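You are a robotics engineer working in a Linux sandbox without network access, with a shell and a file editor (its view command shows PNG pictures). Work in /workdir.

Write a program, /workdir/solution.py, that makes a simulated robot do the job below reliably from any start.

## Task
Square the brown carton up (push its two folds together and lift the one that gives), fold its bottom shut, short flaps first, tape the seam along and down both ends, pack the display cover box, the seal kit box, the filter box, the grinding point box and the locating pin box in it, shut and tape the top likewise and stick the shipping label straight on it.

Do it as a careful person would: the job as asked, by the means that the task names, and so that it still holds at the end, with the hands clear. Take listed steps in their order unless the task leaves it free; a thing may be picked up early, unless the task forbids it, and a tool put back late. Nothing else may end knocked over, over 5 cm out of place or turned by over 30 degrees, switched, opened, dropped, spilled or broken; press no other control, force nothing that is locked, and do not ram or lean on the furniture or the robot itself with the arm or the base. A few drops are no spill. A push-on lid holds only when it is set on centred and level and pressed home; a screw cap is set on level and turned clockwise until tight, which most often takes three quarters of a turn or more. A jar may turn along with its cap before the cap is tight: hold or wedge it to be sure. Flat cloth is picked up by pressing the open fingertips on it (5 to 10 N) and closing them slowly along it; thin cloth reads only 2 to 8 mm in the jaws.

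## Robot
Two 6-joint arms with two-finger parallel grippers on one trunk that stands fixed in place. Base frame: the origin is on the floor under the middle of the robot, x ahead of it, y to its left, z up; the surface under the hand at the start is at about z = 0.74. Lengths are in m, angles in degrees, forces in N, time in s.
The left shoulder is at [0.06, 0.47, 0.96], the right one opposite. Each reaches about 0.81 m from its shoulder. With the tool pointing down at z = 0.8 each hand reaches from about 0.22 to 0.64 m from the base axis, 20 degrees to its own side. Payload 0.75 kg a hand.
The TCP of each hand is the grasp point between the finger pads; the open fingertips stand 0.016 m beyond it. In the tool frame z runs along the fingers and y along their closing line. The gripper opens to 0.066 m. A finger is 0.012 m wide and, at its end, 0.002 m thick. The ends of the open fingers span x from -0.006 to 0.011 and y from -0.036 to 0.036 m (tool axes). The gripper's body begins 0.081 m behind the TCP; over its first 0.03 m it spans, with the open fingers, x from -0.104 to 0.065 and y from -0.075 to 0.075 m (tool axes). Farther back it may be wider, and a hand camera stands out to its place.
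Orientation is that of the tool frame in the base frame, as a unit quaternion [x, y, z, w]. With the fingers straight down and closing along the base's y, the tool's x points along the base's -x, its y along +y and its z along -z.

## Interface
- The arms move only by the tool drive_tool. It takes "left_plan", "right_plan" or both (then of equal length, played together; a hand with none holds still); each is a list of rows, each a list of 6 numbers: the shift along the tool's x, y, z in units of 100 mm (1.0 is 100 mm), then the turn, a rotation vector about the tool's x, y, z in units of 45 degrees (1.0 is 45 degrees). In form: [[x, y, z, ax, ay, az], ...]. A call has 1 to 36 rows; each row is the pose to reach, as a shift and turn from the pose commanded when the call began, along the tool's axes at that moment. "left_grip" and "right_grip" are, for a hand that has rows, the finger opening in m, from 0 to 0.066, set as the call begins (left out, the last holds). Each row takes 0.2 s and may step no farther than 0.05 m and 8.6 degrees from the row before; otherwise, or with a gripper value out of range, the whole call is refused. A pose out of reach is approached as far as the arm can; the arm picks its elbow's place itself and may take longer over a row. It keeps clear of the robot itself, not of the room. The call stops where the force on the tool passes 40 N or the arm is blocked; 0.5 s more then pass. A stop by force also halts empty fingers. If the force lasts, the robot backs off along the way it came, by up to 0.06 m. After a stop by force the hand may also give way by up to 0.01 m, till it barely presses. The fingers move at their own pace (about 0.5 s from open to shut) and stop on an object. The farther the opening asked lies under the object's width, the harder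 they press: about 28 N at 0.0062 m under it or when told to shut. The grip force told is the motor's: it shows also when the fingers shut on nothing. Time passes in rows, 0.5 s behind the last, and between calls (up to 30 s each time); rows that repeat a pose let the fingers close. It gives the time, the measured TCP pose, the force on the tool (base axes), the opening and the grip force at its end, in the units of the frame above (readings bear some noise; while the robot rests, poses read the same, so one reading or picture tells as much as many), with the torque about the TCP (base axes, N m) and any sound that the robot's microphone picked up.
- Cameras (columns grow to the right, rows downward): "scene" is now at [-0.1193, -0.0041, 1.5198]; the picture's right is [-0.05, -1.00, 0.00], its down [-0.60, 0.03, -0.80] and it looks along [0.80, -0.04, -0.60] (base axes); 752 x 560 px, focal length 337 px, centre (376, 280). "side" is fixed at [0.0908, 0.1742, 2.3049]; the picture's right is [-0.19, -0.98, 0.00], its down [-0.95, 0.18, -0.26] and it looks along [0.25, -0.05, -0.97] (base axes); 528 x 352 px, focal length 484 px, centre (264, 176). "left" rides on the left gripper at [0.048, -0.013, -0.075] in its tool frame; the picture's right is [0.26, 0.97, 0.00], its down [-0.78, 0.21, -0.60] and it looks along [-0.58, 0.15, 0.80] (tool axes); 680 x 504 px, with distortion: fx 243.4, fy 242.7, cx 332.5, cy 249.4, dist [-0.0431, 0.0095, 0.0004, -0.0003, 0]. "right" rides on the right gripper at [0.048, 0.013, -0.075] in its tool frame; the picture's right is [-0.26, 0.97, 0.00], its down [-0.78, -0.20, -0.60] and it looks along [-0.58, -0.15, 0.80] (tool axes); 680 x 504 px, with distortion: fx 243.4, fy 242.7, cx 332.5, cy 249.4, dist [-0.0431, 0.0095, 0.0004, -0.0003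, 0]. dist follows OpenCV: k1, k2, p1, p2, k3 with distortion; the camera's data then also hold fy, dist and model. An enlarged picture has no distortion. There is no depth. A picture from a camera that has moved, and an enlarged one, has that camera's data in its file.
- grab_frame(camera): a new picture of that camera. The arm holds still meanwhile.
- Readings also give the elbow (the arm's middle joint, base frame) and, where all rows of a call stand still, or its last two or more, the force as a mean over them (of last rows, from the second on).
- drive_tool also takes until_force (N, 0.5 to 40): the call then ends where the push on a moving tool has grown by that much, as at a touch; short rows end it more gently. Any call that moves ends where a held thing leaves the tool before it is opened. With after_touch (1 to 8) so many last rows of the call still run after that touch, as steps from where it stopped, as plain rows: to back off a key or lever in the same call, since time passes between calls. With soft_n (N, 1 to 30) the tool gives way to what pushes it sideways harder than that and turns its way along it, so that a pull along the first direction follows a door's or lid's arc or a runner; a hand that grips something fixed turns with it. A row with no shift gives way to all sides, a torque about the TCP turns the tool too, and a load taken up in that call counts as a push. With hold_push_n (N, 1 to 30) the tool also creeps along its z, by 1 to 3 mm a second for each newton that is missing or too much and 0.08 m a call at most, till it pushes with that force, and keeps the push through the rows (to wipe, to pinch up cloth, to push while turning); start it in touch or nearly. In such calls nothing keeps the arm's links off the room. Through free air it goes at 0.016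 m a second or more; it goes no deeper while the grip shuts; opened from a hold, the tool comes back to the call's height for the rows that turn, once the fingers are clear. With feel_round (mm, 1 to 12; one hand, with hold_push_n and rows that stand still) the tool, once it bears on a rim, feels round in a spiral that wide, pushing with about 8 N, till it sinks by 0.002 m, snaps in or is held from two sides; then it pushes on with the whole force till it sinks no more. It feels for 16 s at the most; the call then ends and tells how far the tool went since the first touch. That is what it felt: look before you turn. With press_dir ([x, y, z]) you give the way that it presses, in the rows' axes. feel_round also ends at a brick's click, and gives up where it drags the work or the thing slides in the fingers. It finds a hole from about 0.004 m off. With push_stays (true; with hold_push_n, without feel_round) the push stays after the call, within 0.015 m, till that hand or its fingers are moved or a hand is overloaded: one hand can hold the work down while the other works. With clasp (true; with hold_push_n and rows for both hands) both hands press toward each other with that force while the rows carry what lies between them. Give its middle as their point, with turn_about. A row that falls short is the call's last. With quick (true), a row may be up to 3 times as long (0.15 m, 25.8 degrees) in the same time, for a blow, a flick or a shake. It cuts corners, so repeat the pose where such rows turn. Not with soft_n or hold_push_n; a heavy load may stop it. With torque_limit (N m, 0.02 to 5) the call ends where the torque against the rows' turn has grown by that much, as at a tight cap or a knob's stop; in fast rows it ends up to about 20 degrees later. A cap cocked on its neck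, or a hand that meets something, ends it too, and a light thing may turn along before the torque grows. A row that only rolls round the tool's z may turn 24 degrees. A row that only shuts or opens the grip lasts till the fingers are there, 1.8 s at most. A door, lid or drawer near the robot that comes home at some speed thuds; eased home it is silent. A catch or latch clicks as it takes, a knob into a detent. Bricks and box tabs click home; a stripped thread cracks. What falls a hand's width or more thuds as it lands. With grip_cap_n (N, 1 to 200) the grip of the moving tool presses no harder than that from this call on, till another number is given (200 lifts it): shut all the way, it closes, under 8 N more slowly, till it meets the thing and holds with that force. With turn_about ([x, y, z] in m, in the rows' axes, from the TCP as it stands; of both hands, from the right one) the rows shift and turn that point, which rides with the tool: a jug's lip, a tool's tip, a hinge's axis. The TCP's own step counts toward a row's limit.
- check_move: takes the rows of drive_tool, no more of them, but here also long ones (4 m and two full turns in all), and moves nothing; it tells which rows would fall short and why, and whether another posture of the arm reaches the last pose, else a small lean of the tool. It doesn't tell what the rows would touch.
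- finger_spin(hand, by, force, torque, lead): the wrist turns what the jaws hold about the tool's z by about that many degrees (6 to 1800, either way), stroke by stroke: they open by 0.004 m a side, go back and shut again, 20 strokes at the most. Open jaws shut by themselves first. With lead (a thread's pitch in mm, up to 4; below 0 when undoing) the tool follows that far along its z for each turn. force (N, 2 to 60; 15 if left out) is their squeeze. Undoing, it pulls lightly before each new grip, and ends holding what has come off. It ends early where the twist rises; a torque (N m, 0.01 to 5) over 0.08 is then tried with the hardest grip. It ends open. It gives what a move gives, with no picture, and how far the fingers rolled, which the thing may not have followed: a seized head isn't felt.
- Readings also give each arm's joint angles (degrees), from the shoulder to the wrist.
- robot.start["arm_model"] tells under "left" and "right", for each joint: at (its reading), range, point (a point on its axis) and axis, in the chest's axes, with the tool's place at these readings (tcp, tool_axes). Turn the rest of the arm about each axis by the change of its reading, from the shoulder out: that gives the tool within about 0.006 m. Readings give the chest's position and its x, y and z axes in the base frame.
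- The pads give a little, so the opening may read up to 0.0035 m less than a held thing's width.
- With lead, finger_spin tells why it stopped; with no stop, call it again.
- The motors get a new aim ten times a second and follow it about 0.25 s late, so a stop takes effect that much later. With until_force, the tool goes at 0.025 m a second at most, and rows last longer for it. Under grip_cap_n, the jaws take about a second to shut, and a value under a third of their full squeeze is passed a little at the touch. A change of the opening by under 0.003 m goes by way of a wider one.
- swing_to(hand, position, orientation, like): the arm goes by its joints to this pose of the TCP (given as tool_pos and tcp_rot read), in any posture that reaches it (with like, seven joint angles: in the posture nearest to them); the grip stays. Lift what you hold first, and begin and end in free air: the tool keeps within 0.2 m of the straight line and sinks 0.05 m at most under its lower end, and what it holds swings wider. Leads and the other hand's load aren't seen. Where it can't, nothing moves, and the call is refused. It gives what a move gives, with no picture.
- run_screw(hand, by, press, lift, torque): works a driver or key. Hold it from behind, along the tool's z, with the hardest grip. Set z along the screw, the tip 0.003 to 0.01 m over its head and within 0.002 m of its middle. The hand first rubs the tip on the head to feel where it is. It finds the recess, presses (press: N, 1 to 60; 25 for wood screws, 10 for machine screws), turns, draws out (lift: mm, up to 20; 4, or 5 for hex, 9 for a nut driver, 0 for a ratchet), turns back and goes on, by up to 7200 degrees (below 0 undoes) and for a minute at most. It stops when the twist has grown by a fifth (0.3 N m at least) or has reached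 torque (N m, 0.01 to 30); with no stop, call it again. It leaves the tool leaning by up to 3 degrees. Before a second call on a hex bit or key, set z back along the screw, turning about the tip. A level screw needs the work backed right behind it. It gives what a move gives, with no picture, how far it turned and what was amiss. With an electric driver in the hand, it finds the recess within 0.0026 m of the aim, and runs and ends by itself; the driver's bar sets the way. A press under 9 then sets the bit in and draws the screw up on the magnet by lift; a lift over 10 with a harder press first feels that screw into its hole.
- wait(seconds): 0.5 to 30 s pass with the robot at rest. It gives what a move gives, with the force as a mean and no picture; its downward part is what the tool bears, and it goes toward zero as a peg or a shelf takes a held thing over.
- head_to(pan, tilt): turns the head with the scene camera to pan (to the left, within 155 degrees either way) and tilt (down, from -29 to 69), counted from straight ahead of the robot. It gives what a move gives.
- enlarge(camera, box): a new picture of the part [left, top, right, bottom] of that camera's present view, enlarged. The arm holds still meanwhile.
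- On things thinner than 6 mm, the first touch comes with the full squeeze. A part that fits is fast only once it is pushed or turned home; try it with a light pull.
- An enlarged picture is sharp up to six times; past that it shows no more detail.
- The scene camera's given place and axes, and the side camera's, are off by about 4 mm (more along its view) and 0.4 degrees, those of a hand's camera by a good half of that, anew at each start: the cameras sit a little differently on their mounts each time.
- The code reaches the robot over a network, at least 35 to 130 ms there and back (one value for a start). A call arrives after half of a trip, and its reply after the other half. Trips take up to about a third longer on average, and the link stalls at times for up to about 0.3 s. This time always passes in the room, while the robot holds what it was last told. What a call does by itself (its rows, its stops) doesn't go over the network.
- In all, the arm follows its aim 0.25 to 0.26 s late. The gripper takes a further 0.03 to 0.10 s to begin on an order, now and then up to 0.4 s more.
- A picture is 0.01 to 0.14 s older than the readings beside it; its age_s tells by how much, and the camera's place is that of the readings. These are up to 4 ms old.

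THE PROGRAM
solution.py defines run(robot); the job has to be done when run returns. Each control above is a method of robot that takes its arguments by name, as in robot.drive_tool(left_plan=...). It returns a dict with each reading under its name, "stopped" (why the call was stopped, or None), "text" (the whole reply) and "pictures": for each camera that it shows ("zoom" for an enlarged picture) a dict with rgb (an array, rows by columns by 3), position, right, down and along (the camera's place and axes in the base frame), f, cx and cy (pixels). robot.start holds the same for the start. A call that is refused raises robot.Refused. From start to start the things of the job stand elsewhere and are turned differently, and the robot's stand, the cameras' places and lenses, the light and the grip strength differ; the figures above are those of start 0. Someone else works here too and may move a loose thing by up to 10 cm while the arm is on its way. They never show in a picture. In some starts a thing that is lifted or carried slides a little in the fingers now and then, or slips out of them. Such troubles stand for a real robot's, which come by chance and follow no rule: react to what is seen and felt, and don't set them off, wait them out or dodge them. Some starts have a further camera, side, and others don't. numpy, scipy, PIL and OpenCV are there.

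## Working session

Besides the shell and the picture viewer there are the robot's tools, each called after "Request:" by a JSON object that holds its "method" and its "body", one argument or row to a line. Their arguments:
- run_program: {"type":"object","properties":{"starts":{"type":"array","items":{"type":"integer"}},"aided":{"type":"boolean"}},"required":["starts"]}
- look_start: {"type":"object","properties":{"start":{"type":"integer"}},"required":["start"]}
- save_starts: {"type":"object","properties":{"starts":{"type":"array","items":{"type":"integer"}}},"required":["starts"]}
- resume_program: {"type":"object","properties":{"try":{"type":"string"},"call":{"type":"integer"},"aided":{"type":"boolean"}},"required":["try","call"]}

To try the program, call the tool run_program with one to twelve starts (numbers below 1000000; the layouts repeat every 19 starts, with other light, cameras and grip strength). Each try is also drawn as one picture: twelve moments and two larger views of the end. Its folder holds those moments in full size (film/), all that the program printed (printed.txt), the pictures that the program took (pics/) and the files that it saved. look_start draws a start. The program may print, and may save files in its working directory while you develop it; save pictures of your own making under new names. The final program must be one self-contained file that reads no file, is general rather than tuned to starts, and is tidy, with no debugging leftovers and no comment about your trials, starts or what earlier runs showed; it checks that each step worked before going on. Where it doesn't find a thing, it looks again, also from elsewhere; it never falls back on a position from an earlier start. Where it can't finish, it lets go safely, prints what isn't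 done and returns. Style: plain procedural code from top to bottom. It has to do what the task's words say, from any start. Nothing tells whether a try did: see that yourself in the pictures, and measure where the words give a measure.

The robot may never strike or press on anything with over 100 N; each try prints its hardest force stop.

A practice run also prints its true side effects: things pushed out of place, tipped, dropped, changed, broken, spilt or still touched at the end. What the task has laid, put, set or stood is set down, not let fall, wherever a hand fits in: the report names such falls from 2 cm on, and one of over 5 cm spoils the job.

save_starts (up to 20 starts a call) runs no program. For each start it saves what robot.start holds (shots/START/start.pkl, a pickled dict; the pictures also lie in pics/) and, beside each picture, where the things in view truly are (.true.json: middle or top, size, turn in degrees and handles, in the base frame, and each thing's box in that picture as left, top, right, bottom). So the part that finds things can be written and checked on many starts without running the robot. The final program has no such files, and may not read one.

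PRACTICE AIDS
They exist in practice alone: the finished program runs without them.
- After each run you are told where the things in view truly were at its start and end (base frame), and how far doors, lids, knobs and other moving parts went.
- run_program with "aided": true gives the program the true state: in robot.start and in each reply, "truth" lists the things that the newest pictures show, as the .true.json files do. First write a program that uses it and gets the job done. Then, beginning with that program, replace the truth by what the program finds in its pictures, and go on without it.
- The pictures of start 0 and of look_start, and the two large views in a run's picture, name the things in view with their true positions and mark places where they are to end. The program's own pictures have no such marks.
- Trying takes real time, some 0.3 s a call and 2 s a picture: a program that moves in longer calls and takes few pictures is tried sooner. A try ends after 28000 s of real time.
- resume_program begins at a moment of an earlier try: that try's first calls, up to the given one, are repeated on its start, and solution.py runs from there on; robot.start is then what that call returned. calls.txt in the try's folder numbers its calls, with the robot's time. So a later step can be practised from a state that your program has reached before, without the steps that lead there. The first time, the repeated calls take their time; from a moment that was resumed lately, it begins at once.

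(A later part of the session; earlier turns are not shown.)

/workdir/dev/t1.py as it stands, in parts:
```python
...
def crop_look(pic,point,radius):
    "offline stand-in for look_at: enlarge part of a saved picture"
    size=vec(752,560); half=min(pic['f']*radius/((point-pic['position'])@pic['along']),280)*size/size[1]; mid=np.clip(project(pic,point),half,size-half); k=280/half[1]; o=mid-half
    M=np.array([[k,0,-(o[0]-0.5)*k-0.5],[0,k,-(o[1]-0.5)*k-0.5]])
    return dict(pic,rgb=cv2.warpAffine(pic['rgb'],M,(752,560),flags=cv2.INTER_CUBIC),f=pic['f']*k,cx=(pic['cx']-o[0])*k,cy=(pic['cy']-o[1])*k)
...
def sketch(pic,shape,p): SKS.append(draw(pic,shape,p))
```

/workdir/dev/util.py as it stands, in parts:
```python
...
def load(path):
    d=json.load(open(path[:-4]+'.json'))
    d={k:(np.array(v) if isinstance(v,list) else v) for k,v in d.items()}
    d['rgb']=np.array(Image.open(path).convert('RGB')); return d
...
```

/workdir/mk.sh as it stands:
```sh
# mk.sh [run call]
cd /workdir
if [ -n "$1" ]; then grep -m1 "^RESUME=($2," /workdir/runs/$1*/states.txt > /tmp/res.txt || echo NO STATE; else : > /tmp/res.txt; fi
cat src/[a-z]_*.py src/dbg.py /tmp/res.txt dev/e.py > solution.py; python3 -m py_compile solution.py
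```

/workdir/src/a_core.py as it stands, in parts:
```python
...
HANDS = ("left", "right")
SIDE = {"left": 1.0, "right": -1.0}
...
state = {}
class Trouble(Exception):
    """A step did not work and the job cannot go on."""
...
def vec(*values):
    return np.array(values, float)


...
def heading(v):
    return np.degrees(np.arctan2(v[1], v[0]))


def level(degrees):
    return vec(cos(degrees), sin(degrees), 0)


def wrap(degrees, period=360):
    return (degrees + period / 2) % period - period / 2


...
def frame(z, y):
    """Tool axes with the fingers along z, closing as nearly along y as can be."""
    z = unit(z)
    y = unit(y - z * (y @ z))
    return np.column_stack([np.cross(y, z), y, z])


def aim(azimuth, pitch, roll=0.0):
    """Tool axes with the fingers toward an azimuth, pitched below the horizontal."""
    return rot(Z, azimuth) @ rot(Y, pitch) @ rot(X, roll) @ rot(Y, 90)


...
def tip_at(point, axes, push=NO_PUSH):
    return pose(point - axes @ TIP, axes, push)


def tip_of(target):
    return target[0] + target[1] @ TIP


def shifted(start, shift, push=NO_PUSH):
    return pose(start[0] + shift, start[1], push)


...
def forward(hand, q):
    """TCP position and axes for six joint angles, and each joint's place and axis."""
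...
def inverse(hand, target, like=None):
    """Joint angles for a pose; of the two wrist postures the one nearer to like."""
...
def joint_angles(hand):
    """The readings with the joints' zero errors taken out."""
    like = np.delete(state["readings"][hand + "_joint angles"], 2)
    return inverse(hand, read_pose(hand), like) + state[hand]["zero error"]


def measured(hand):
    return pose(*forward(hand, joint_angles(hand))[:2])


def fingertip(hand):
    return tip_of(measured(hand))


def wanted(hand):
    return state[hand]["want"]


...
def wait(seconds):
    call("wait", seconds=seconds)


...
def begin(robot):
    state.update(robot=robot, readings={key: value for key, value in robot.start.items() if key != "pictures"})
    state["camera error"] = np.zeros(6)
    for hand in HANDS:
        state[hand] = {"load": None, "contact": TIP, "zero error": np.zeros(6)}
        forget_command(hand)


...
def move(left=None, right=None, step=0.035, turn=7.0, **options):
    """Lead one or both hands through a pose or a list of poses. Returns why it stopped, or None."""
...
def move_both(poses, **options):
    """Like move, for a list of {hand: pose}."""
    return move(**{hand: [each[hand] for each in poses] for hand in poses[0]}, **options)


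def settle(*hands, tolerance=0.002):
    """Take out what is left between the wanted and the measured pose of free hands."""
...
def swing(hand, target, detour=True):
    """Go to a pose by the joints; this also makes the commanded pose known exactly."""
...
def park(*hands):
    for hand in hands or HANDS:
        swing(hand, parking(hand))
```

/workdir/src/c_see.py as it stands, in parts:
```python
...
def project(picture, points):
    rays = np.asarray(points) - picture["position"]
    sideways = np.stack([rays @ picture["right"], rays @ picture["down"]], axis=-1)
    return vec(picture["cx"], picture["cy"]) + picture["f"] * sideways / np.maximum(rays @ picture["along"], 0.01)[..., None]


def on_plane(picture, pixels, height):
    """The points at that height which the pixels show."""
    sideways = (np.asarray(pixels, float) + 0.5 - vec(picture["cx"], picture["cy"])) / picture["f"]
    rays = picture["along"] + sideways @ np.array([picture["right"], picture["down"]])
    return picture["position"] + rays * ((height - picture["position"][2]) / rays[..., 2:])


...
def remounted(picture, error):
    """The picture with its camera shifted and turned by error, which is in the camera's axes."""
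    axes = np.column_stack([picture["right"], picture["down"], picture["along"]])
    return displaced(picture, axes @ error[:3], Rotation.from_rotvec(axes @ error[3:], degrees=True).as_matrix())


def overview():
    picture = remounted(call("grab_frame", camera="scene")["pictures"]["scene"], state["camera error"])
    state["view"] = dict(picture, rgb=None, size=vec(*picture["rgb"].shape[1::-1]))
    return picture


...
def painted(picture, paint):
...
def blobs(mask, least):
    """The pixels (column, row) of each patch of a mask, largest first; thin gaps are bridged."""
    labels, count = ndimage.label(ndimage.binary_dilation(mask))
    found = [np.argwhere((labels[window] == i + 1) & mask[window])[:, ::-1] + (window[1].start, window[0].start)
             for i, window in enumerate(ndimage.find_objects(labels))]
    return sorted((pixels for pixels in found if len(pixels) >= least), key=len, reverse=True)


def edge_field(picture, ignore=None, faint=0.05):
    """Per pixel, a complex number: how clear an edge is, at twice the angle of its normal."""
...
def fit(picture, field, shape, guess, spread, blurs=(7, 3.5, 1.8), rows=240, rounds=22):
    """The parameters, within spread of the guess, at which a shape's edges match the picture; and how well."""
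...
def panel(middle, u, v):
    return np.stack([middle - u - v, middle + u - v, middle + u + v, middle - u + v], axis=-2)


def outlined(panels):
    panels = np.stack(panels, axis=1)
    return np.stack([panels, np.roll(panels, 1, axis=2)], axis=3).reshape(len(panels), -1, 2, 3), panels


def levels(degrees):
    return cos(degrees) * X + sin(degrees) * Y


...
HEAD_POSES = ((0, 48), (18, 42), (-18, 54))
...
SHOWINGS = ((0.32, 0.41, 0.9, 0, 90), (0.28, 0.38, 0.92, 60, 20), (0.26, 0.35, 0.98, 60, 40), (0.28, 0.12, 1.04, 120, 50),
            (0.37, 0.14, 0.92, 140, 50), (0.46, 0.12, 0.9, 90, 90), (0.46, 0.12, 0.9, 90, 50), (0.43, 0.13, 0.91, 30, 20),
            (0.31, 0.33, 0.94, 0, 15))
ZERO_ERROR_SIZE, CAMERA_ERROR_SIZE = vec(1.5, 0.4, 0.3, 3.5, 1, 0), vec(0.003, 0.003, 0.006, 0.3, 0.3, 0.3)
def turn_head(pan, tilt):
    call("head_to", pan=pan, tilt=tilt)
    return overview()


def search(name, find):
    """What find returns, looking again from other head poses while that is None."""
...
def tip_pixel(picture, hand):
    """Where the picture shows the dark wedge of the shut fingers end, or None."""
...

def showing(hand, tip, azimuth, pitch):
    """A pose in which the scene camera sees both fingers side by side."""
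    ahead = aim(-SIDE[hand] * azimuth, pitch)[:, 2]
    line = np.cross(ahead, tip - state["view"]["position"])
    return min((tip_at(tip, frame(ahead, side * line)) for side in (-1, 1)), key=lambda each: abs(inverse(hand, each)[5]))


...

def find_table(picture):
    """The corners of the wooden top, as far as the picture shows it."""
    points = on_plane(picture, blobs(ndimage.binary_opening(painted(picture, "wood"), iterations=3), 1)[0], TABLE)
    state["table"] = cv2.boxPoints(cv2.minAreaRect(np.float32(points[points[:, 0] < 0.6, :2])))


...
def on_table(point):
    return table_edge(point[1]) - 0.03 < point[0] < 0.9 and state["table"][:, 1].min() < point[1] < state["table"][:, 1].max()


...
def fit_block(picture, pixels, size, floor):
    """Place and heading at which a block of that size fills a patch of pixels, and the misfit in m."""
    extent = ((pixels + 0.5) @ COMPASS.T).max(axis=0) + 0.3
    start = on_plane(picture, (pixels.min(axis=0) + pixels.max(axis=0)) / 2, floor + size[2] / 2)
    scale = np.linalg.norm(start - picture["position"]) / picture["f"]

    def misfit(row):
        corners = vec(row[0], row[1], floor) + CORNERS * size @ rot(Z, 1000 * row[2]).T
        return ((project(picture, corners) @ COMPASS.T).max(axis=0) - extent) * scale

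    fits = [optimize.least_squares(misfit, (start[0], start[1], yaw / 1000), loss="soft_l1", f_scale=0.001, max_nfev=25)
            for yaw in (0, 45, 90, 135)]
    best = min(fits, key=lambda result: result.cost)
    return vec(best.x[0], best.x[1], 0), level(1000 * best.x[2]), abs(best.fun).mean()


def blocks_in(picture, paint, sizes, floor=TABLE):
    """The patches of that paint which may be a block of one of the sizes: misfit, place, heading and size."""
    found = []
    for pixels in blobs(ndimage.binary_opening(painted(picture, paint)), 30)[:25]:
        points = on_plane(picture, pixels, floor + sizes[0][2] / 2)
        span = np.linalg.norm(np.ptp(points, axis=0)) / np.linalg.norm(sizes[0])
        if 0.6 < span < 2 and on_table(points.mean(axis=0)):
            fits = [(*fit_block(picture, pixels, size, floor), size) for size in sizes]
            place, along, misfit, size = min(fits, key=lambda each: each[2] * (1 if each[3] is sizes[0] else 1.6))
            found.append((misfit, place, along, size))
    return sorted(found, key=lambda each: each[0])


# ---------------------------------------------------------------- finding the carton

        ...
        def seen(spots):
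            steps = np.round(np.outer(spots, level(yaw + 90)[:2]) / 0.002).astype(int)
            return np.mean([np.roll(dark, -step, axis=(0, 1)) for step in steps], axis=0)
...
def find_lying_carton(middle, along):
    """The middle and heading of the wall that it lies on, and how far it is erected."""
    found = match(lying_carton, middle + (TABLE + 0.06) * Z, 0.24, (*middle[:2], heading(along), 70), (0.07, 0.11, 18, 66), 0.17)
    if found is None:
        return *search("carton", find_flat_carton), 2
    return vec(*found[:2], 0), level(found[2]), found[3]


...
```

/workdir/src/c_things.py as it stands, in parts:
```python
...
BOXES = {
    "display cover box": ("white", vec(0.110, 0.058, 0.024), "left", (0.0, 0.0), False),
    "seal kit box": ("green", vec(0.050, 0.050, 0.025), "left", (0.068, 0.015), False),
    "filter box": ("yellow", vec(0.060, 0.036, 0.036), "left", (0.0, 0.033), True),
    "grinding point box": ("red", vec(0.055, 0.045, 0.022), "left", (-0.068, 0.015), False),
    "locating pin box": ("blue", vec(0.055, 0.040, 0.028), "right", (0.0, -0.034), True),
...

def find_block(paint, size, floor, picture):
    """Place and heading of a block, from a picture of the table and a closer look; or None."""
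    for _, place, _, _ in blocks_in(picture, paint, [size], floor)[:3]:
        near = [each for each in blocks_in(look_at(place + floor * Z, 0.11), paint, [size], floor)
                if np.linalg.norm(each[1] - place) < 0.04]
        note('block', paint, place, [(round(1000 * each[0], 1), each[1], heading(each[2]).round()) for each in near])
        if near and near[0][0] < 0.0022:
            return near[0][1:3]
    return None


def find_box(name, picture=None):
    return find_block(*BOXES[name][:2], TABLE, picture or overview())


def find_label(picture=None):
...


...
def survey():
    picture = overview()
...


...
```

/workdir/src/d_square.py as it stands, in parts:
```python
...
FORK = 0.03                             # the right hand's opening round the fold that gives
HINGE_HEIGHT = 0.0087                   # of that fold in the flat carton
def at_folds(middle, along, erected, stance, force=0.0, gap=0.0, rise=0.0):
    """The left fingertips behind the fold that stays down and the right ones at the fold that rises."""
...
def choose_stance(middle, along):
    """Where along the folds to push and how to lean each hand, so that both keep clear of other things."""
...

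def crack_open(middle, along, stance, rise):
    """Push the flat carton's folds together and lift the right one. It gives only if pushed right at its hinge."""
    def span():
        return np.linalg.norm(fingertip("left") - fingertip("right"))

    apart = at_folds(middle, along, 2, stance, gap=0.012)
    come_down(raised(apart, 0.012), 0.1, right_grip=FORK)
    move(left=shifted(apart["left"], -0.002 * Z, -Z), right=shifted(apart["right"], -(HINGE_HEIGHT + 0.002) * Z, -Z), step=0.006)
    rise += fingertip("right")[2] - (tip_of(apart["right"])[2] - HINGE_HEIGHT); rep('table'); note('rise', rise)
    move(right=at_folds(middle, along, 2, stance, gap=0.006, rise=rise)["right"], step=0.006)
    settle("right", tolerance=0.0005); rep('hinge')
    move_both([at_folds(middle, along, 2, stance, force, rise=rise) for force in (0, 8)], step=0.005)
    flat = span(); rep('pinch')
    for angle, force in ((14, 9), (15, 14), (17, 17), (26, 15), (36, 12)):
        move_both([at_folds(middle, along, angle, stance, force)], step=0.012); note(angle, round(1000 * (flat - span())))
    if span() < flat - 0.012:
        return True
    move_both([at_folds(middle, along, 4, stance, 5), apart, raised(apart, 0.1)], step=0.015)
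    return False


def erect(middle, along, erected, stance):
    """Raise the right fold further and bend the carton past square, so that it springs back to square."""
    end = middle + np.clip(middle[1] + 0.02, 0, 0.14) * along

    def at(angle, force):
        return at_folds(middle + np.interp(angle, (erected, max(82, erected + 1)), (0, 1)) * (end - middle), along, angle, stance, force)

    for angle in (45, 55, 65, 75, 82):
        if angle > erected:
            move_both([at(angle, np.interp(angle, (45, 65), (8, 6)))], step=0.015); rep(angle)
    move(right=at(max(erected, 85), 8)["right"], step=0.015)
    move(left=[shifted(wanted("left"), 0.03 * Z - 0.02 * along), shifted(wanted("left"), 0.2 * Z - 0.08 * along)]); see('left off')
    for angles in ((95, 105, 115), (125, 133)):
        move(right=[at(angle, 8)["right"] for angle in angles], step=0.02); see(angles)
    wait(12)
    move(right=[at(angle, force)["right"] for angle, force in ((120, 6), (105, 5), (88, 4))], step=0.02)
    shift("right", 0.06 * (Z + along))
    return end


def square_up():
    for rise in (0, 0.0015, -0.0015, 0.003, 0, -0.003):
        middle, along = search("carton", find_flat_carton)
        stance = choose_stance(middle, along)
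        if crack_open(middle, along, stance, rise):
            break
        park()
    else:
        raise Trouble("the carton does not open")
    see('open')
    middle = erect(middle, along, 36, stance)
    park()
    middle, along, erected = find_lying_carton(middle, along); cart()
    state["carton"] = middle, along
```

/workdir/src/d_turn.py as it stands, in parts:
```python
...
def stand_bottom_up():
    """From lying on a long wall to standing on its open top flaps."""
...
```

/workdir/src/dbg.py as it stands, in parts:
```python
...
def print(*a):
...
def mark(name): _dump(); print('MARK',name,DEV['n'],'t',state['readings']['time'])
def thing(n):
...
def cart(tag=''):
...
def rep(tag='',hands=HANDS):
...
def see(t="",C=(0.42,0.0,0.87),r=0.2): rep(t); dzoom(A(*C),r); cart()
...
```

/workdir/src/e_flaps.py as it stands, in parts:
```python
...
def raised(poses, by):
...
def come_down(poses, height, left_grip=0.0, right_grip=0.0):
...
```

View /tmp/a.png

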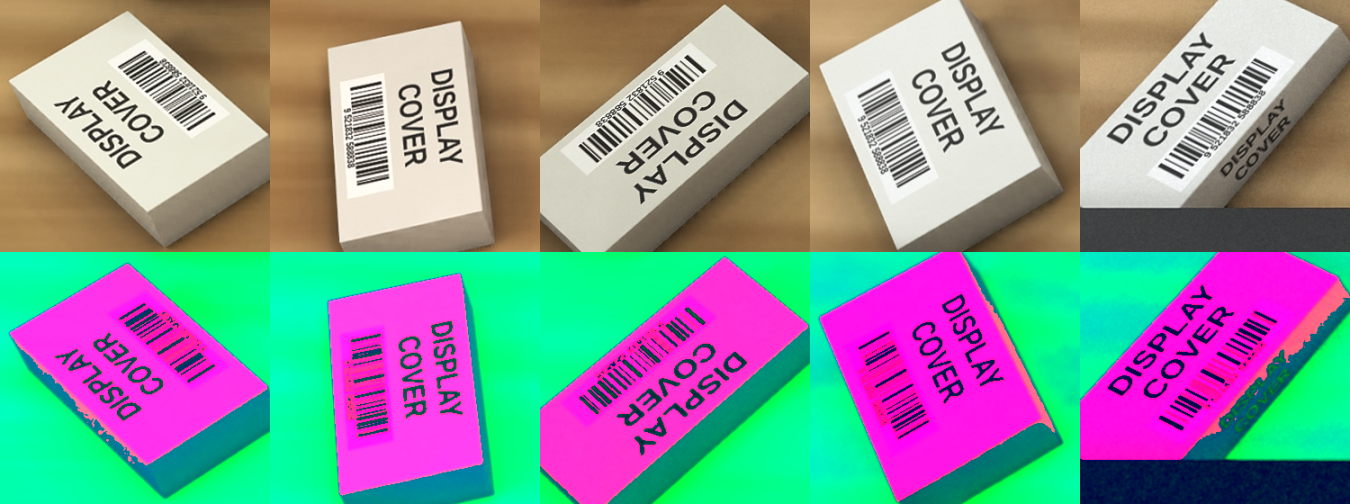

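```bash
cd /workdir && python3 - <<'E'
s=open('src/c_things.py').read()
a=s.index('def find_block('); b=s.index('def find_box(')
s=s[:a]+'''def block_shape(size, floor):
    """Parameters: the middle and the heading."""
    def shape(rows):
        x, y, yaw = rows.T[..., None]
        u, v, w = size[0] / 2 * levels(yaw), size[1] / 2 * levels(yaw + 90), size[2] / 2 * Z + 0 * x
        middle = x * X + y * Y + floor * Z + w
        return outlined([panel(middle + w, u, v)] + [panel(middle + side * out, across, w) for out, across in ((u, v), (v, u))
                                                     for side in (-1, 1) if size[2] > 0.01])
    return shape


def find_block(paint, size, floor, picture):
    """Place and heading of a block, from a picture of the table and a closer look; or None."""
    found = []
    for _, place, along in blocks_in(picture, paint, size, floor)[:3]:
        near = look_at(place + floor * Z, 0.12)
        for _, spot, along in blocks_in(near, paint, size, floor):
            if np.linalg.norm(spot - place) < 0.04:
                row, merit = fit(near, edge_field(near), block_shape(size, floor), (*spot[:2], heading(along)),
                                 (0.02, 0.02, 14), rows=100, rounds=14)
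                note('block', paint, row, round(merit, 2)); sketch(near, block_shape(size, floor), row)
                found.append((merit, vec(*row[:2], 0), level(row[2])))
                break
        if found and found[-1][0] > 0.42:
            break
    best = max(found, key=lambda each: each[0], default=None)
    return best[1:] if best and best[0] > 0.28 else None


'''+s[b:]
open('src/c_things.py','w').write(s)
s=open('src/c_see.py').read()
a=s.index('def blocks_in('); b=s.index('# ---------------------------------------------------------------- finding the carton')
s=s[:a]+'''def blocks_in(picture, paint, size, floor):
    """The patches of that paint which may be a block of that size, the likeliest first: misfit, place and heading."""
    found = []
    for pixels in blobs(ndimage.binary_opening(painted(picture, paint)), 30)[:25]:
        points = on_plane(picture, pixels, floor + size[2] / 2)
        if 0.6 < np.linalg.norm(np.ptp(points, axis=0)) / np.linalg.norm(size) < 2 and on_table(points.mean(axis=0)):
            found.append(fit_block(picture, pixels, size, floor))
    return sorted((each for each in found if each[0] < 0.012), key=lambda each: each[0])


'''+s[b:]
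s=s.replace('''    return vec(best.x[0], best.x[1], 0), level(1000 * best.x[2]), abs(best.fun).mean()''','''    return abs(best.fun).mean(), vec(best.x[0], best.x[1], 0), level(1000 * best.x[2])''').replace('''    """Place and heading at which a block of that size fills a patch of pixels, and the misfit in m."""''','''    """The misfit in m, place and heading at which a block of that size best fills a patch of pixels."""''')
# calibration without touches
a=s.index('def showing('); b=s.index('def find_table(')
s=s[:a]+'''def show_tip(hand, x, aside, z, azimuth, pitch):
    tip, ahead = vec(x, SIDE[hand] * aside, z), aim(-SIDE[hand] * azimuth, pitch)[:, 2]
    line = np.cross(ahead, tip - state["view"]["position"])
    swing(hand, min((tip_at(tip, frame(ahead, side * line)) for side in (-1, 1)), key=lambda each: abs(inverse(hand, each)[5])))


def calibrate():
    """Find the joints' zero errors and the scene camera's mounting error from where the fingertips are seen."""
    sights = []
    move(left=wanted("left"), right=wanted("right"), left_grip=0, right_grip=0)
    for showing in SHOWINGS:
        for hand in HANDS:
            show_tip(hand, *showing)
        wait(0.5)
        for hand in HANDS:
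            picture = look_at(fingertip(hand), 0.08)
            pixel = tip_pixel(picture, hand)
            if pixel is not None:
                sights.append((hand, joint_angles(hand), picture, pixel))

    def errors(row):
        return dict(zip(HANDS, row[:12].reshape(2, 6) * ZERO_ERROR_SIZE)), row[12:] * CAMERA_ERROR_SIZE

    def misses(row):
        zeros, camera = errors(row)
        for hand, q, picture, pixel in sights:
            tip = tip_of(forward(hand, q + zeros[hand]))
            yield (project(remounted(picture, camera), tip) - pixel) * np.linalg.norm(tip - picture["position"]) / picture["f"]

    def residuals(row, scale):
        return np.r_[np.ravel([miss / 0.0012 / np.sqrt(1 + np.linalg.norm(miss) / scale) for miss in misses(row)]), row]

    row = optimize.least_squares(residuals, np.zeros(18), args=(0.003,), max_nfev=12).x
    sights = [sight for sight, miss in zip(sights, misses(row)) if np.linalg.norm(miss) < 0.006]
    if min(sum(sight[0] == hand for sight in sights) for hand in HANDS) < 4:
        raise Trouble("the fingertips are not to be seen")
    row = optimize.least_squares(residuals, row, args=(0.02,), max_nfev=8).x
    zeros, state["camera error"] = errors(row)
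    note('calib', len(sights), zeros, state["camera error"], np.round(1000 * np.linalg.norm(list(misses(row)), axis=1), 1))
    for hand in HANDS:
        state[hand]["zero error"] = zeros[hand]


def get_ready():
    park()
    turn_head(*HEAD_POSES[0])
    calibrate()
    park()
    find_table(overview())


'''+s[b:]
open('src/c_see.py','w').write(s)
E
cat > /tmp/v.py <<'E'
exec(open('/workdir/dev/t1.py').read())
lay=pickle.load(open('/workdir/dev/lay.pkl','rb'))
def note(*a): print('%.2f'%a[-1],end=' ')
for n in (1,2,5,8,9,11):
    P=[load(f) for f in sorted(glob.glob('/workdir/runs/057_start%d/pics/*.png'%n))[22:]]
    over=[p for p in P if p['f']<500][0]; find_table(over); Zs=[p for p in P if p['f']>500 and abs(p['along']@over['along'])>0.0]
    def look_at(point,radius):
        for p in Zs:
            if p['f']>1500 and np.linalg.norm(project(p,point)-(376,280))<60: return p
        return crop_look(over,point,radius)
    T=lay[n][1]; t=time.time(); print(n,end=': ')
    for k in list(BOXES)+['shipping label']:
        f=find_box(k,over) if k in BOXES else find_label(over); print(k[:4],f and k in T and ((1000*(f[0][:2]-T[k]['centre'][:2])).round(),round(wrap(heading(f[1])-T[k]['yaw'],90))),end='; ')
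    print(round(time.time()-t,1))
E
python3 /tmp/v.py | sed 's/array//g'
```

```text
1: 0.16 0.53 disp (([-0., -4.]), 0); 0.47 seal (([-4., -4.]), -2); 0.50 filt (([ 1., -6.]), -1); 0.19 0.51 grin (([ 0., -3.]), 0); 0.51 loca (([-5.,  3.]), 0); 0.70 ship (([-2., -6.]), 0); 2.2
2: 0.57 disp (([13., -3.]), 0); 0.60 seal (([17., -5.]), 0); 0.71 filt (([15., -2.]), 0); 0.18 0.63 grin (([15., -1.]), 0); 0.60 loca (([10., -9.]), 0); 0.55 ship (([16., -2.]), 0); 1.6
5: 0.27 0.56 disp (([-10.,  -4.]), 0); 0.48 seal (([-9., -6.]), 1); 0.51 filt (([-9., -4.]), 0); 0.18 0.47 grin (([-10.,  -7.]), 1); 0.49 loca (([-6., -1.]), 0); 0.70 ship (([-12.,  -4.]), 0); 1.7
8: 0.59 disp (([-7., -0.]), -1); 0.52 seal (([-7., -1.]), 0); 0.49 filt (([-7., -0.]), 0); 0.17 0.51 grin (([-7., -0.]), -1); 0.59 loca (([-6.,  1.]), 1); 0.70 ship (([-8., -0.]), 0); 1.5
9: 0.54 disp (([-1.,  2.]), 0); 0.45 seal (([-3., -0.]), 1); 0.46 filt (([5., 5.]), 4); 0.16 0.43 grin (([-2.,  1.]), -1); 0.49 loca (([-9.,  7.]), 1); 0.71 ship (([-4.,  0.]), 0); 1.6
11: 0.45 disp (([4., 5.]), 0); 0.51 seal (([5., 5.]), 1); 0.48 filt (([4., 5.]), 0); 0.15 0.48 grin (([4., 5.]), 1); 0.55 loca (([6., 4.]), -1); 0.66 ship (([5., 5.]), 0); 1.5
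```

```bash
cd /workdir && python3 - <<'E'
s=open('src/d_square.py').read()
a=s.index('def crack_open('); b=s.index('def erect(')
s=s[:a]+'''def crack_open(middle, along, stance, rise):
    """Push the flat carton's folds together and lift the right one. It gives only if pushed right at its hinges.

    Returns by how much the fingertips came together."""
    def span():
        return np.linalg.norm(fingertip("left") - fingertip("right"))

    apart = at_folds(middle, along, 2, stance, gap=0.011)
    come_down(raised(apart, 0.012), 0.1, right_grip=FORK)
    move(left=shifted(apart["left"], -0.002 * Z), right=shifted(apart["right"], -(HINGE_HEIGHT + 0.002) * Z), step=0.004)
    rise += fingertip("right")[2] - (tip_of(apart["right"])[2] - HINGE_HEIGHT) - 0.0017; rep('table'); note('rise', rise)
    move(left=shifted(measured("left"), 0.001 * Z), right=at_folds(middle, along, 2, stance, gap=0.007, rise=rise)["right"], step=0.006)
    settle("right", tolerance=0.0005); rep('hinge')
    middle = middle + 0.007 * along
    move(left=[shifted(wanted("left"), 0.018 * along), shifted(wanted("left"), 0.022 * along, 4 * along)], step=0.005); rep('touch')
    move_both([at_folds(middle, along, 2, stance, 8, rise=rise)], step=0.005)
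    flat = span(); rep('pinch')
    for angle, force in ((12, 8), (14, 13), (17, 18), (26, 16), (36, 12)):
        move_both([at_folds(middle, along, angle, stance, force)], step=0.012); note(angle, round(1000 * (flat - span())))
        if flat - span() > 0.03:
            break
    closed = flat - span(); see('cracked')
    if not 0.012 < closed < 0.03:
        move_both([at_folds(middle, along, 6, stance, 5 * (closed < 0.03)), raised(apart, 0.006), raised(apart, 0.1)], step=0.015)
    return closed


'''+s[b:]
a=s.index('def square_up(')
s=s[:a]+'''def square_up():
    rise = 0.0
    for _ in range(6):
        middle, along = search("carton", find_flat_carton)
        stance = choose_stance(middle, along)
        closed = crack_open(middle, along, stance, rise)
        if 0.012 < closed < 0.03:
            break
        rise += 0.0013 if closed < 0.03 else -0.002
        park()
    else:
        raise Trouble("the carton does not open")
    middle = erect(middle + 0.007 * along, along, 36, stance)
    park()
    middle, along, erected = find_lying_carton(middle, along); cart()
    state["carton"] = middle, along
'''
open('src/d_square.py','w').write(s)
E
cat > dev/e.py <<'E'
def errs():
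    o=''
    overview()
    for n,(p,a) in state['things'].items():
        t=thing({'gun':'red tape gun','label':'shipping label'}.get(n,n))
        if t: o+=' %s%s'%(n[:4],(1000*(p[:2]-(t['handles'][0] if n=='gun' else t['centre'])[:2])).round())
    print('ERR',o)
def run(robot):
    begin(robot); get_ready(); survey(); errs(); mark('surveyed')
    square_up(); mark('squared')
    stand_bottom_up(); mark('stood')
E
./mk.sh; cat > lg.sh <<'E'
#!/bin/bash
# lg.sh runprefix regex [width]
for d in /workdir/runs/$1*; do echo "== $(basename $d)"; grep -E "$2" $d/log.txt | sed 's/np.float64//g; s/array//g; s/  */ /g' | cut -c1-${3:-110} | tr '\n' ';' | cut -c1-${4:-2500}; echo; tail -1 $d/printed.txt 2>/dev/null| cut -c1-200; done
E
chmod +x lg.sh
```

```text
(no output)
```

Request:
{"method": "run_program", "body": {
  "starts": [2,5,9,11],
  "aided": true
}}

```text
start 2: the program ran to its end; ended at 131 s after 109 calls; force stops 1, the hardest at 40 N; side effects: none; picture: runs/058_start2/film.png
truly, at the start (base frame, m): brown carton middle [0.465, 0.125, 0.742], turned -90.0 degrees; display cover box middle [0.344, 0.31, 0.752], turned -98.0 degrees; brown carton inside top [0.42, 0.125, 0.818], turned -90.0 degrees; seal kit box middle [0.67, 0.221, 0.752], turned -18.0 degrees; filter box middle [0.489, 0.428, 0.758], turned -147.0 degrees; grinding point box middle [0.357, 0.568, 0.751], turned 152.0 degrees; locating pin box middle [0.484, -0.443, 0.754], turned -180.0 degrees; shipping label middle [0.6, 0.37, 0.815], turned -90.0 degrees; brown carton back bottom flap middle [0.376, -0.025, 0.751], turned to 0.0 degrees (shut 90.0, open 0.0); brown carton back wall middle [0.465, -0.025, 0.751], turned to 178.0 degrees (shut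 90.0, open 0.0); brown carton front bottom flap middle [0.376, 0.125, 0.742], turned to 0.0 degrees (shut 90.0, open 0.0); brown carton left bottom flap middle [0.38, 0.16, 0.748], turned to 0.0 degrees (shut 90.0, open 0.0); brown carton left wall middle [0.465, 0.16, 0.748], turned to 2.0 degrees (shut 90.0, open 0.0); brown carton back top flap middle [0.554, -0.025, 0.751], turned to 0.0 degrees (shut 90.0, open 0.0); label feeder middle [0.626, 0.37, 0.777], turned -90.0 degrees; brown carton front top flap middle [0.554, 0.125, 0.742], turned to 0.0 degrees (shut 90.0, open 0.0)
truly, at the end (base frame, m): brown carton middle [0.307, 0.002, 0.866], turned -89.0 degrees; display cover box middle [0.344, 0.31, 0.752], turned -98.0 degrees; brown carton inside top [0.384, 0.003, 0.911], turned -89.0 degrees; seal kit box middle [0.67, 0.221, 0.752], turned -18.0 degrees; filter box middle [0.489, 0.428, 0.758], turned -147.0 degrees; grinding point box middle [0.357, 0.568, 0.751], turned 152.0 degrees; locating pin box middle [0.484, -0.443, 0.754], turned -180.0 degrees; shipping label middle [0.6, 0.37, 0.815], turned -90.0 degrees; brown carton right bottom flap middle [0.386, -0.11, 0.951], turned to -0.0 degrees (shut 90.0, open 0.0); brown carton left bottom flap middle [0.382, 0.113, 0.951], turned to -0.0 degrees (shut 90.0, open 0.0); brown carton right wall middle [0.386, -0.11, 0.866], turned to 88.9 degrees (shut 90.0, open 0.0); brown carton left wall middle [0.382, 0.113, 0.866], turned to 88.9 degrees (shut 90.0, open 0.0); brown carton back bottom flap middle [0.461, 0.001, 0.955], turned to 0.0 degrees (shut 90.0, open 0.0); brown carton front bottom flap middle [0.307, 0.002, 0.955], turned to 0.5 degrees (shut 90.0, open 0.0); brown carton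 right top flap middle [0.386, -0.11, 0.782], turned to -0.0 degrees (shut 90.0, open 0.0); brown carton left top flap middle [0.382, 0.113, 0.782], turned to -0.0 degrees (shut 90.0, open 0.0)
truly, parts that move: brown carton back bottom flap turns from 90 (shut) to 0 (open) degrees: 0 at the start, 0 to 0 on the way, 0 at the end; brown carton back wall turns from 90 (shut) to 0 (open) degrees: 178 at the start, 45 to 178 on the way, 91.1 at the end; brown carton front bottom flap turns from 90 (shut) to 0 (open) degrees: 0 at the start, 0 to 0.5 on the way, 0.5 at the end; brown carton left bottom flap turns from 90 (shut) to 0 (open) degrees: 0 at the start, 0 to 0 on the way, -0 at the end; brown carton left wall turns from 90 (shut) to 0 (open) degrees: 2 at the start, 2 to 112.1 on the way, 88.9 at the end; brown carton back top flap turns from 90 (shut) to 0 (open) degrees: 0 at the start, 0 to 0 on the way, 0 at the end; brown carton front top flap turns from 90 (shut) to 0 (open) degrees: 0 at the start, 0 to 0.2 on the way, 0.1 at the end; brown carton left top flap turns from 90 (shut) to 0 (open) degrees: 0 at the start, 0 to 0 on the way, -0 at the end

start 5: the program crashed; ended at 142 s after 121 calls; force stops 1, the hardest at 40 N; side effects: none; picture: runs/058_start5/film.png
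truly, at the start (base frame, m): brown carton middle [0.395, 0.077, 0.742], turned -82.0 degrees; display cover box middle [0.472, 0.318, 0.752], turned -164.0 degrees; brown carton inside top [0.351, 0.07, 0.818], turned -82.0 degrees; seal kit box middle [0.377, 0.444, 0.752], turned 110.0 degrees; filter box middle [0.346, 0.322, 0.758], turned 103.0 degrees; grinding point box middle [0.402, 0.533, 0.751], turned 24.0 degrees; locating pin box middle [0.341, -0.448, 0.754], turned -9.0 degrees; shipping label middle [0.682, 0.29, 0.815], turned -117.0 degrees; brown carton back bottom flap middle [0.328, -0.084, 0.751], turned to 0.0 degrees (shut 90.0, open 0.0); brown carton back wall middle [0.416, -0.072, 0.751], turned to 178.0 degrees (shut 90.0, open 0.0); brown carton front bottom flap middle [0.307, 0.064, 0.742], turned to 0.0 degrees (shut 90.0, open 0.0); brown carton left bottom flap middle [0.306, 0.099, 0.748], turned to 0.0 degrees (shut 90.0, open 0.0); brown carton left wall middle [0.39, 0.111, 0.748], turned to 2.0 degrees (shut 90.0, open 0.0); brown carton back top flap middle [0.504, -0.059, 0.751], turned to 0.0 degrees (shut 90.0, open 0.0); brown carton front top flap middle [0.483, 0.09, 0.742], turned to 0.0 degrees (shut 90.0, open 0.0); brown carton left top flap middle [0.474, 0.124, 0.748], turned to 0.0 degrees (shut 90.0, open 0.0)
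truly, at the end (base frame, m): brown carton middle [0.512, 0.006, 0.895], turned -98.0 degrees; display cover box middle [0.472, 0.318, 0.752], turned -164.0 degrees; seal kit box middle [0.377, 0.444, 0.752], turned 110.0 degrees; filter box middle [0.346, 0.322, 0.758], turned 103.0 degrees; grinding point box middle [0.402, 0.533, 0.751], turned 24.0 degrees; locating pin box middle [0.341, -0.448, 0.754], turned -9.0 degrees; shipping label middle [0.682, 0.29, 0.815], turned -117.0 degrees; brown carton front top flap middle [0.424, 0.018, 0.895], turned to 0.8 degrees (shut 90.0, open 0.0); brown carton left top flap middle [0.443, 0.127, 0.818], turned to -0.0 degrees (shut 90.0, open 0.0); brown carton right top flap middle [0.412, -0.095, 0.819], turned to -0.0 degrees (shut 90.0, open 0.0); brown carton right wall middle [0.496, -0.106, 0.819], turned to 88.8 degrees (shut 90.0, open 0.0); brown carton left wall middle [0.527, 0.115, 0.818], turned to 88.8 degrees (shut 90.0, open 0.0); brown carton right bottom flap middle [0.581, -0.118, 0.819], turned to -0.0 degrees (shut 90.0, open 0.0); brown carton front bottom flap middle [0.6, -0.006, 0.895], turned to 0.4 degrees (shut 90.0, open 0.0); red tape gun middle [0.53, -0.292, 0.769], turned -7.0 degrees; brown carton left bottom flap middle [0.611, 0.103, 0.818], turned to -0.0 degrees (shut 90.0, open 0.0)
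truly, parts that move: brown carton back bottom flap turns from 90 (shut) to 0 (open) degrees: 0 at the start, 0 to 0 on the way, 0 at the end; brown carton back wall turns from 90 (shut) to 0 (open) degrees: 178 at the start, 45 to 178 on the way, 90.3 at the end; brown carton front bottom flap turns from 90 (shut) to 0 (open) degrees: 0 at the start, 0 to 0.4 on the way, 0.4 at the end; brown carton left bottom flap turns from 90 (shut) to 0 (open) degrees: 0 at the start, 0 to 0 on the way, -0 at the end; brown carton left wall turns from 90 (shut) to 0 (open) degrees: 2 at the start, 2 to 114 on the way, 88.8 at the end; brown carton back top flap turns from 90 (shut) to 0 (open) degrees: 0 at the start, 0 to 0.6 on the way, 0.6 at the end; brown carton front top flap turns from 90 (shut) to 0 (open) degrees: 0 at the start, 0 to 0.8 on the way, 0.8 at the end; brown carton left top flap turns from 90 (shut) to 0 (open) degrees: 0 at the start, 0 to 0 on the way, -0 at the end
Traceback (most recent call last):
  File "solution.py", line 1498, in run
    stand_bottom_up(); mark('stood')
    ~~~~~~~~~~~~~~~^^
  File "solution.py", line 1074, in stand_bottom_up
    find_carton((0, 0, 0, 0), goal, -Y); cart()
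    ~~~~~~~~~~~^^^^^^^^^^^^^^^^^^^^^^^^
  File "solution.py", line 747, in find_carton
    found = search("carton", find)
  File "solution.py", line 525, in search
    raise Trouble(f"the {name} is not to be seen")
<run_path>.Trouble: the carton is not to be seen

start 9: the program ran to its end; ended at 140 s after 110 calls; force stops 1, the hardest at 40 N; side effects: none; picture: runs/058_start9/film.png
truly, at the start (base frame, m): brown carton middle [0.365, 0.125, 0.742], turned -90.0 degrees; display cover box middle [0.272, 0.505, 0.752], turned -140.0 degrees; brown carton inside top [0.32, 0.125, 0.818], turned -90.0 degrees; seal kit box middle [0.482, 0.479, 0.752], turned 111.0 degrees; filter box middle [0.377, 0.296, 0.758], turned -62.0 degrees; grinding point box middle [0.383, 0.47, 0.751], turned 166.0 degrees; locating pin box middle [0.348, -0.465, 0.754], turned 28.0 degrees; shipping label middle [0.5, 0.37, 0.815], turned -90.0 degrees; brown carton back bottom flap middle [0.276, -0.025, 0.751], turned to 0.0 degrees (shut 90.0, open 0.0); brown carton back wall middle [0.365, -0.025, 0.751], turned to 178.0 degrees (shut 90.0, open 0.0); brown carton front bottom flap middle [0.276, 0.125, 0.742], turned to 0.0 degrees (shut 90.0, open 0.0); label feeder middle [0.526, 0.37, 0.777], turned -90.0 degrees; brown carton left bottom flap middle [0.28, 0.16, 0.748], turned to 0.0 degrees (shut 90.0, open 0.0); brown carton back top flap middle [0.454, -0.025, 0.751], turned to 0.0 degrees (shut 90.0, open 0.0); brown carton left wall middle [0.365, 0.16, 0.748], turned to 2.0 degrees (shut 90.0, open 0.0); brown carton front top flap middle [0.454, 0.125, 0.742], turned to 0.0 degrees (shut 90.0, open 0.0)
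truly, at the end (base frame, m): brown carton middle [0.305, 0.0, 0.866], turned -90.0 degrees; display cover box middle [0.272, 0.505, 0.752], turned -140.0 degrees; brown carton inside top [0.382, 0.0, 0.911], turned -90.0 degrees; seal kit box middle [0.482, 0.479, 0.752], turned 111.0 degrees; filter box middle [0.377, 0.296, 0.758], turned -62.0 degrees; grinding point box middle [0.383, 0.47, 0.751], turned 166.0 degrees; locating pin box middle [0.348, -0.465, 0.754], turned 28.0 degrees; shipping label middle [0.5, 0.37, 0.815], turned -90.0 degrees; brown carton right bottom flap middle [0.382, -0.112, 0.951], turned to -0.0 degrees (shut 90.0, open 0.0); brown carton left bottom flap middle [0.383, 0.111, 0.951], turned to 1.2 degrees (shut 90.0, open 0.0); brown carton right wall middle [0.382, -0.112, 0.866], turned to 89.7 degrees (shut 90.0, open 0.0); brown carton left wall middle [0.383, 0.112, 0.866], turned to 89.7 degrees (shut 90.0, open 0.0); brown carton back bottom flap middle [0.459, -0.001, 0.955], turned to 0.1 degrees (shut 90.0, open 0.0); brown carton front bottom flap middle [0.306, 0.0, 0.955], turned to 0.3 degrees (shut 90.0, open 0.0); brown carton right top flap middle [0.382, -0.112, 0.782], turned to -0.0 degrees (shut 90.0, open 0.0); brown carton left top flap middle [0.383, 0.112, 0.782], turned to -0.0 degrees (shut 90.0, open 0.0)
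truly, parts that move: brown carton back bottom flap turns from 90 (shut) to 0 (open) degrees: 0 at the start, 0 to 0.1 on the way, 0.1 at the end; brown carton back wall turns from 90 (shut) to 0 (open) degrees: 178 at the start, 45 to 178 on the way, 90.3 at the end; brown carton front bottom flap turns from 90 (shut) to 0 (open) degrees: 0 at the start, 0 to 0.3 on the way, 0.3 at the end; brown carton left bottom flap turns from 90 (shut) to 0 (open) degrees: 0 at the start, 0 to 3.5 on the way, 1.2 at the end; brown carton back top flap turns from 90 (shut) to 0 (open) degrees: 0 at the start, 0 to 0.1 on the way, 0.1 at the end; brown carton left wall turns from 90 (shut) to 0 (open) degrees: 2 at the start, 2 to 114.6 on the way, 89.7 at the end; brown carton front top flap turns from 90 (shut) to 0 (open) degrees: 0 at the start, 0 to 0 on the way, 0 at the end; brown carton left top flap turns from 90 (shut) to 0 (open) degrees: 0 at the start, 0 to 0 on the way, -0 at the end

start 11: the program ran to its end; ended at 135 s after 109 calls; force stops 1, the hardest at 40 N; side effects: none; picture: runs/058_start11/film.png
truly, at the start (base frame, m): brown carton middle [0.39, 0.129, 0.742], turned -109.0 degrees; display cover box middle [0.257, 0.438, 0.752], turned -25.0 degrees; brown carton inside top [0.348, 0.144, 0.818], turned -109.0 degrees; seal kit box middle [0.412, 0.317, 0.752], turned -158.0 degrees; filter box middle [0.385, 0.464, 0.758], turned 51.0 degrees; grinding point box middle [0.244, 0.567, 0.751], turned 132.0 degrees; locating pin box middle [0.292, -0.447, 0.754], turned -122.0 degrees; shipping label middle [0.5, 0.37, 0.815], turned -90.0 degrees; brown carton back bottom flap middle [0.257, 0.017, 0.751], turned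 to 0.0 degrees (shut 90.0, open 0.0); brown carton back wall middle [0.341, -0.012, 0.751], turned to 178.0 degrees (shut 90.0, open 0.0); brown carton back top flap middle [0.424, -0.042, 0.751], turned to 0.0 degrees (shut 90.0, open 0.0); brown carton front bottom flap middle [0.306, 0.159, 0.742], turned to 0.0 degrees (shut 90.0, open 0.0); brown carton left bottom flap middle [0.322, 0.191, 0.748], turned to 0.0 degrees (shut 90.0, open 0.0); label feeder middle [0.526, 0.37, 0.777], turned -90.0 degrees; brown carton left wall middle [0.402, 0.162, 0.748], turned to 2.0 degrees (shut 90.0, open 0.0); brown carton front top flap middle [0.474, 0.1, 0.742], turned to 0.0 degrees (shut 90.0, open 0.0)
truly, at the end (base frame, m): brown carton middle [0.308, 0.003, 0.866], turned -89.0 degrees; display cover box middle [0.257, 0.438, 0.752], turned -25.0 degrees; brown carton inside top [0.385, 0.005, 0.911], turned -89.0 degrees; seal kit box middle [0.415, 0.319, 0.752], turned -155.0 degrees; filter box middle [0.385, 0.464, 0.758], turned 51.0 degrees; grinding point box middle [0.244, 0.567, 0.751], turned 132.0 degrees; locating pin box middle [0.292, -0.447, 0.754], turned -122.0 degrees; shipping label middle [0.5, 0.37, 0.815], turned -90.0 degrees; brown carton right bottom flap middle [0.387, -0.108, 0.951], turned to -0.0 degrees (shut 90.0, open 0.0); brown carton left bottom flap middle [0.382, 0.116, 0.951], turned to -0.0 degrees (shut 90.0, open 0.0); brown carton right wall middle [0.388, -0.108, 0.866], turned to 89.0 degrees (shut 90.0, open 0.0); brown carton left wall middle [0.382, 0.116, 0.866], turned to 89.0 degrees (shut 90.0, open 0.0); brown carton back bottom flap middle [0.462, 0.005, 0.955], turned to 0.0 degrees (shut 90.0, open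 0.0); brown carton front bottom flap middle [0.308, 0.003, 0.955], turned to 0.4 degrees (shut 90.0, open 0.0); brown carton right top flap middle [0.387, -0.108, 0.782], turned to -0.0 degrees (shut 90.0, open 0.0); brown carton left top flap middle [0.382, 0.116, 0.782], turned to -0.0 degrees (shut 90.0, open 0.0)
truly, parts that move: brown carton back bottom flap turns from 90 (shut) to 0 (open) degrees: 0 at the start, 0 to 0 on the way, 0 at the end; brown carton back wall turns from 90 (shut) to 0 (open) degrees: 178 at the start, 45 to 178 on the way, 91 at the end; brown carton back top flap turns from 90 (shut) to 0 (open) degrees: 0 at the start, 0 to 0 on the way, 0 at the end; brown carton front bottom flap turns from 90 (shut) to 0 (open) degrees: 0 at the start, 0 to 0.4 on the way, 0.4 at the end; brown carton left bottom flap turns from 90 (shut) to 0 (open) degrees: 0 at the start, 0 to 0 on the way, -0 at the end; brown carton left wall turns from 90 (shut) to 0 (open) degrees: 2 at the start, 2 to 109.4 on the way, 89 at the end; brown carton front top flap turns from 90 (shut) to 0 (open) degrees: 0 at the start, 0 to 0 on the way, 0 at the end; brown carton left top flap turns from 90 (shut) to 0 (open) degrees: 0 at the start, 0 to 0 on the way, -0 at the end
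```

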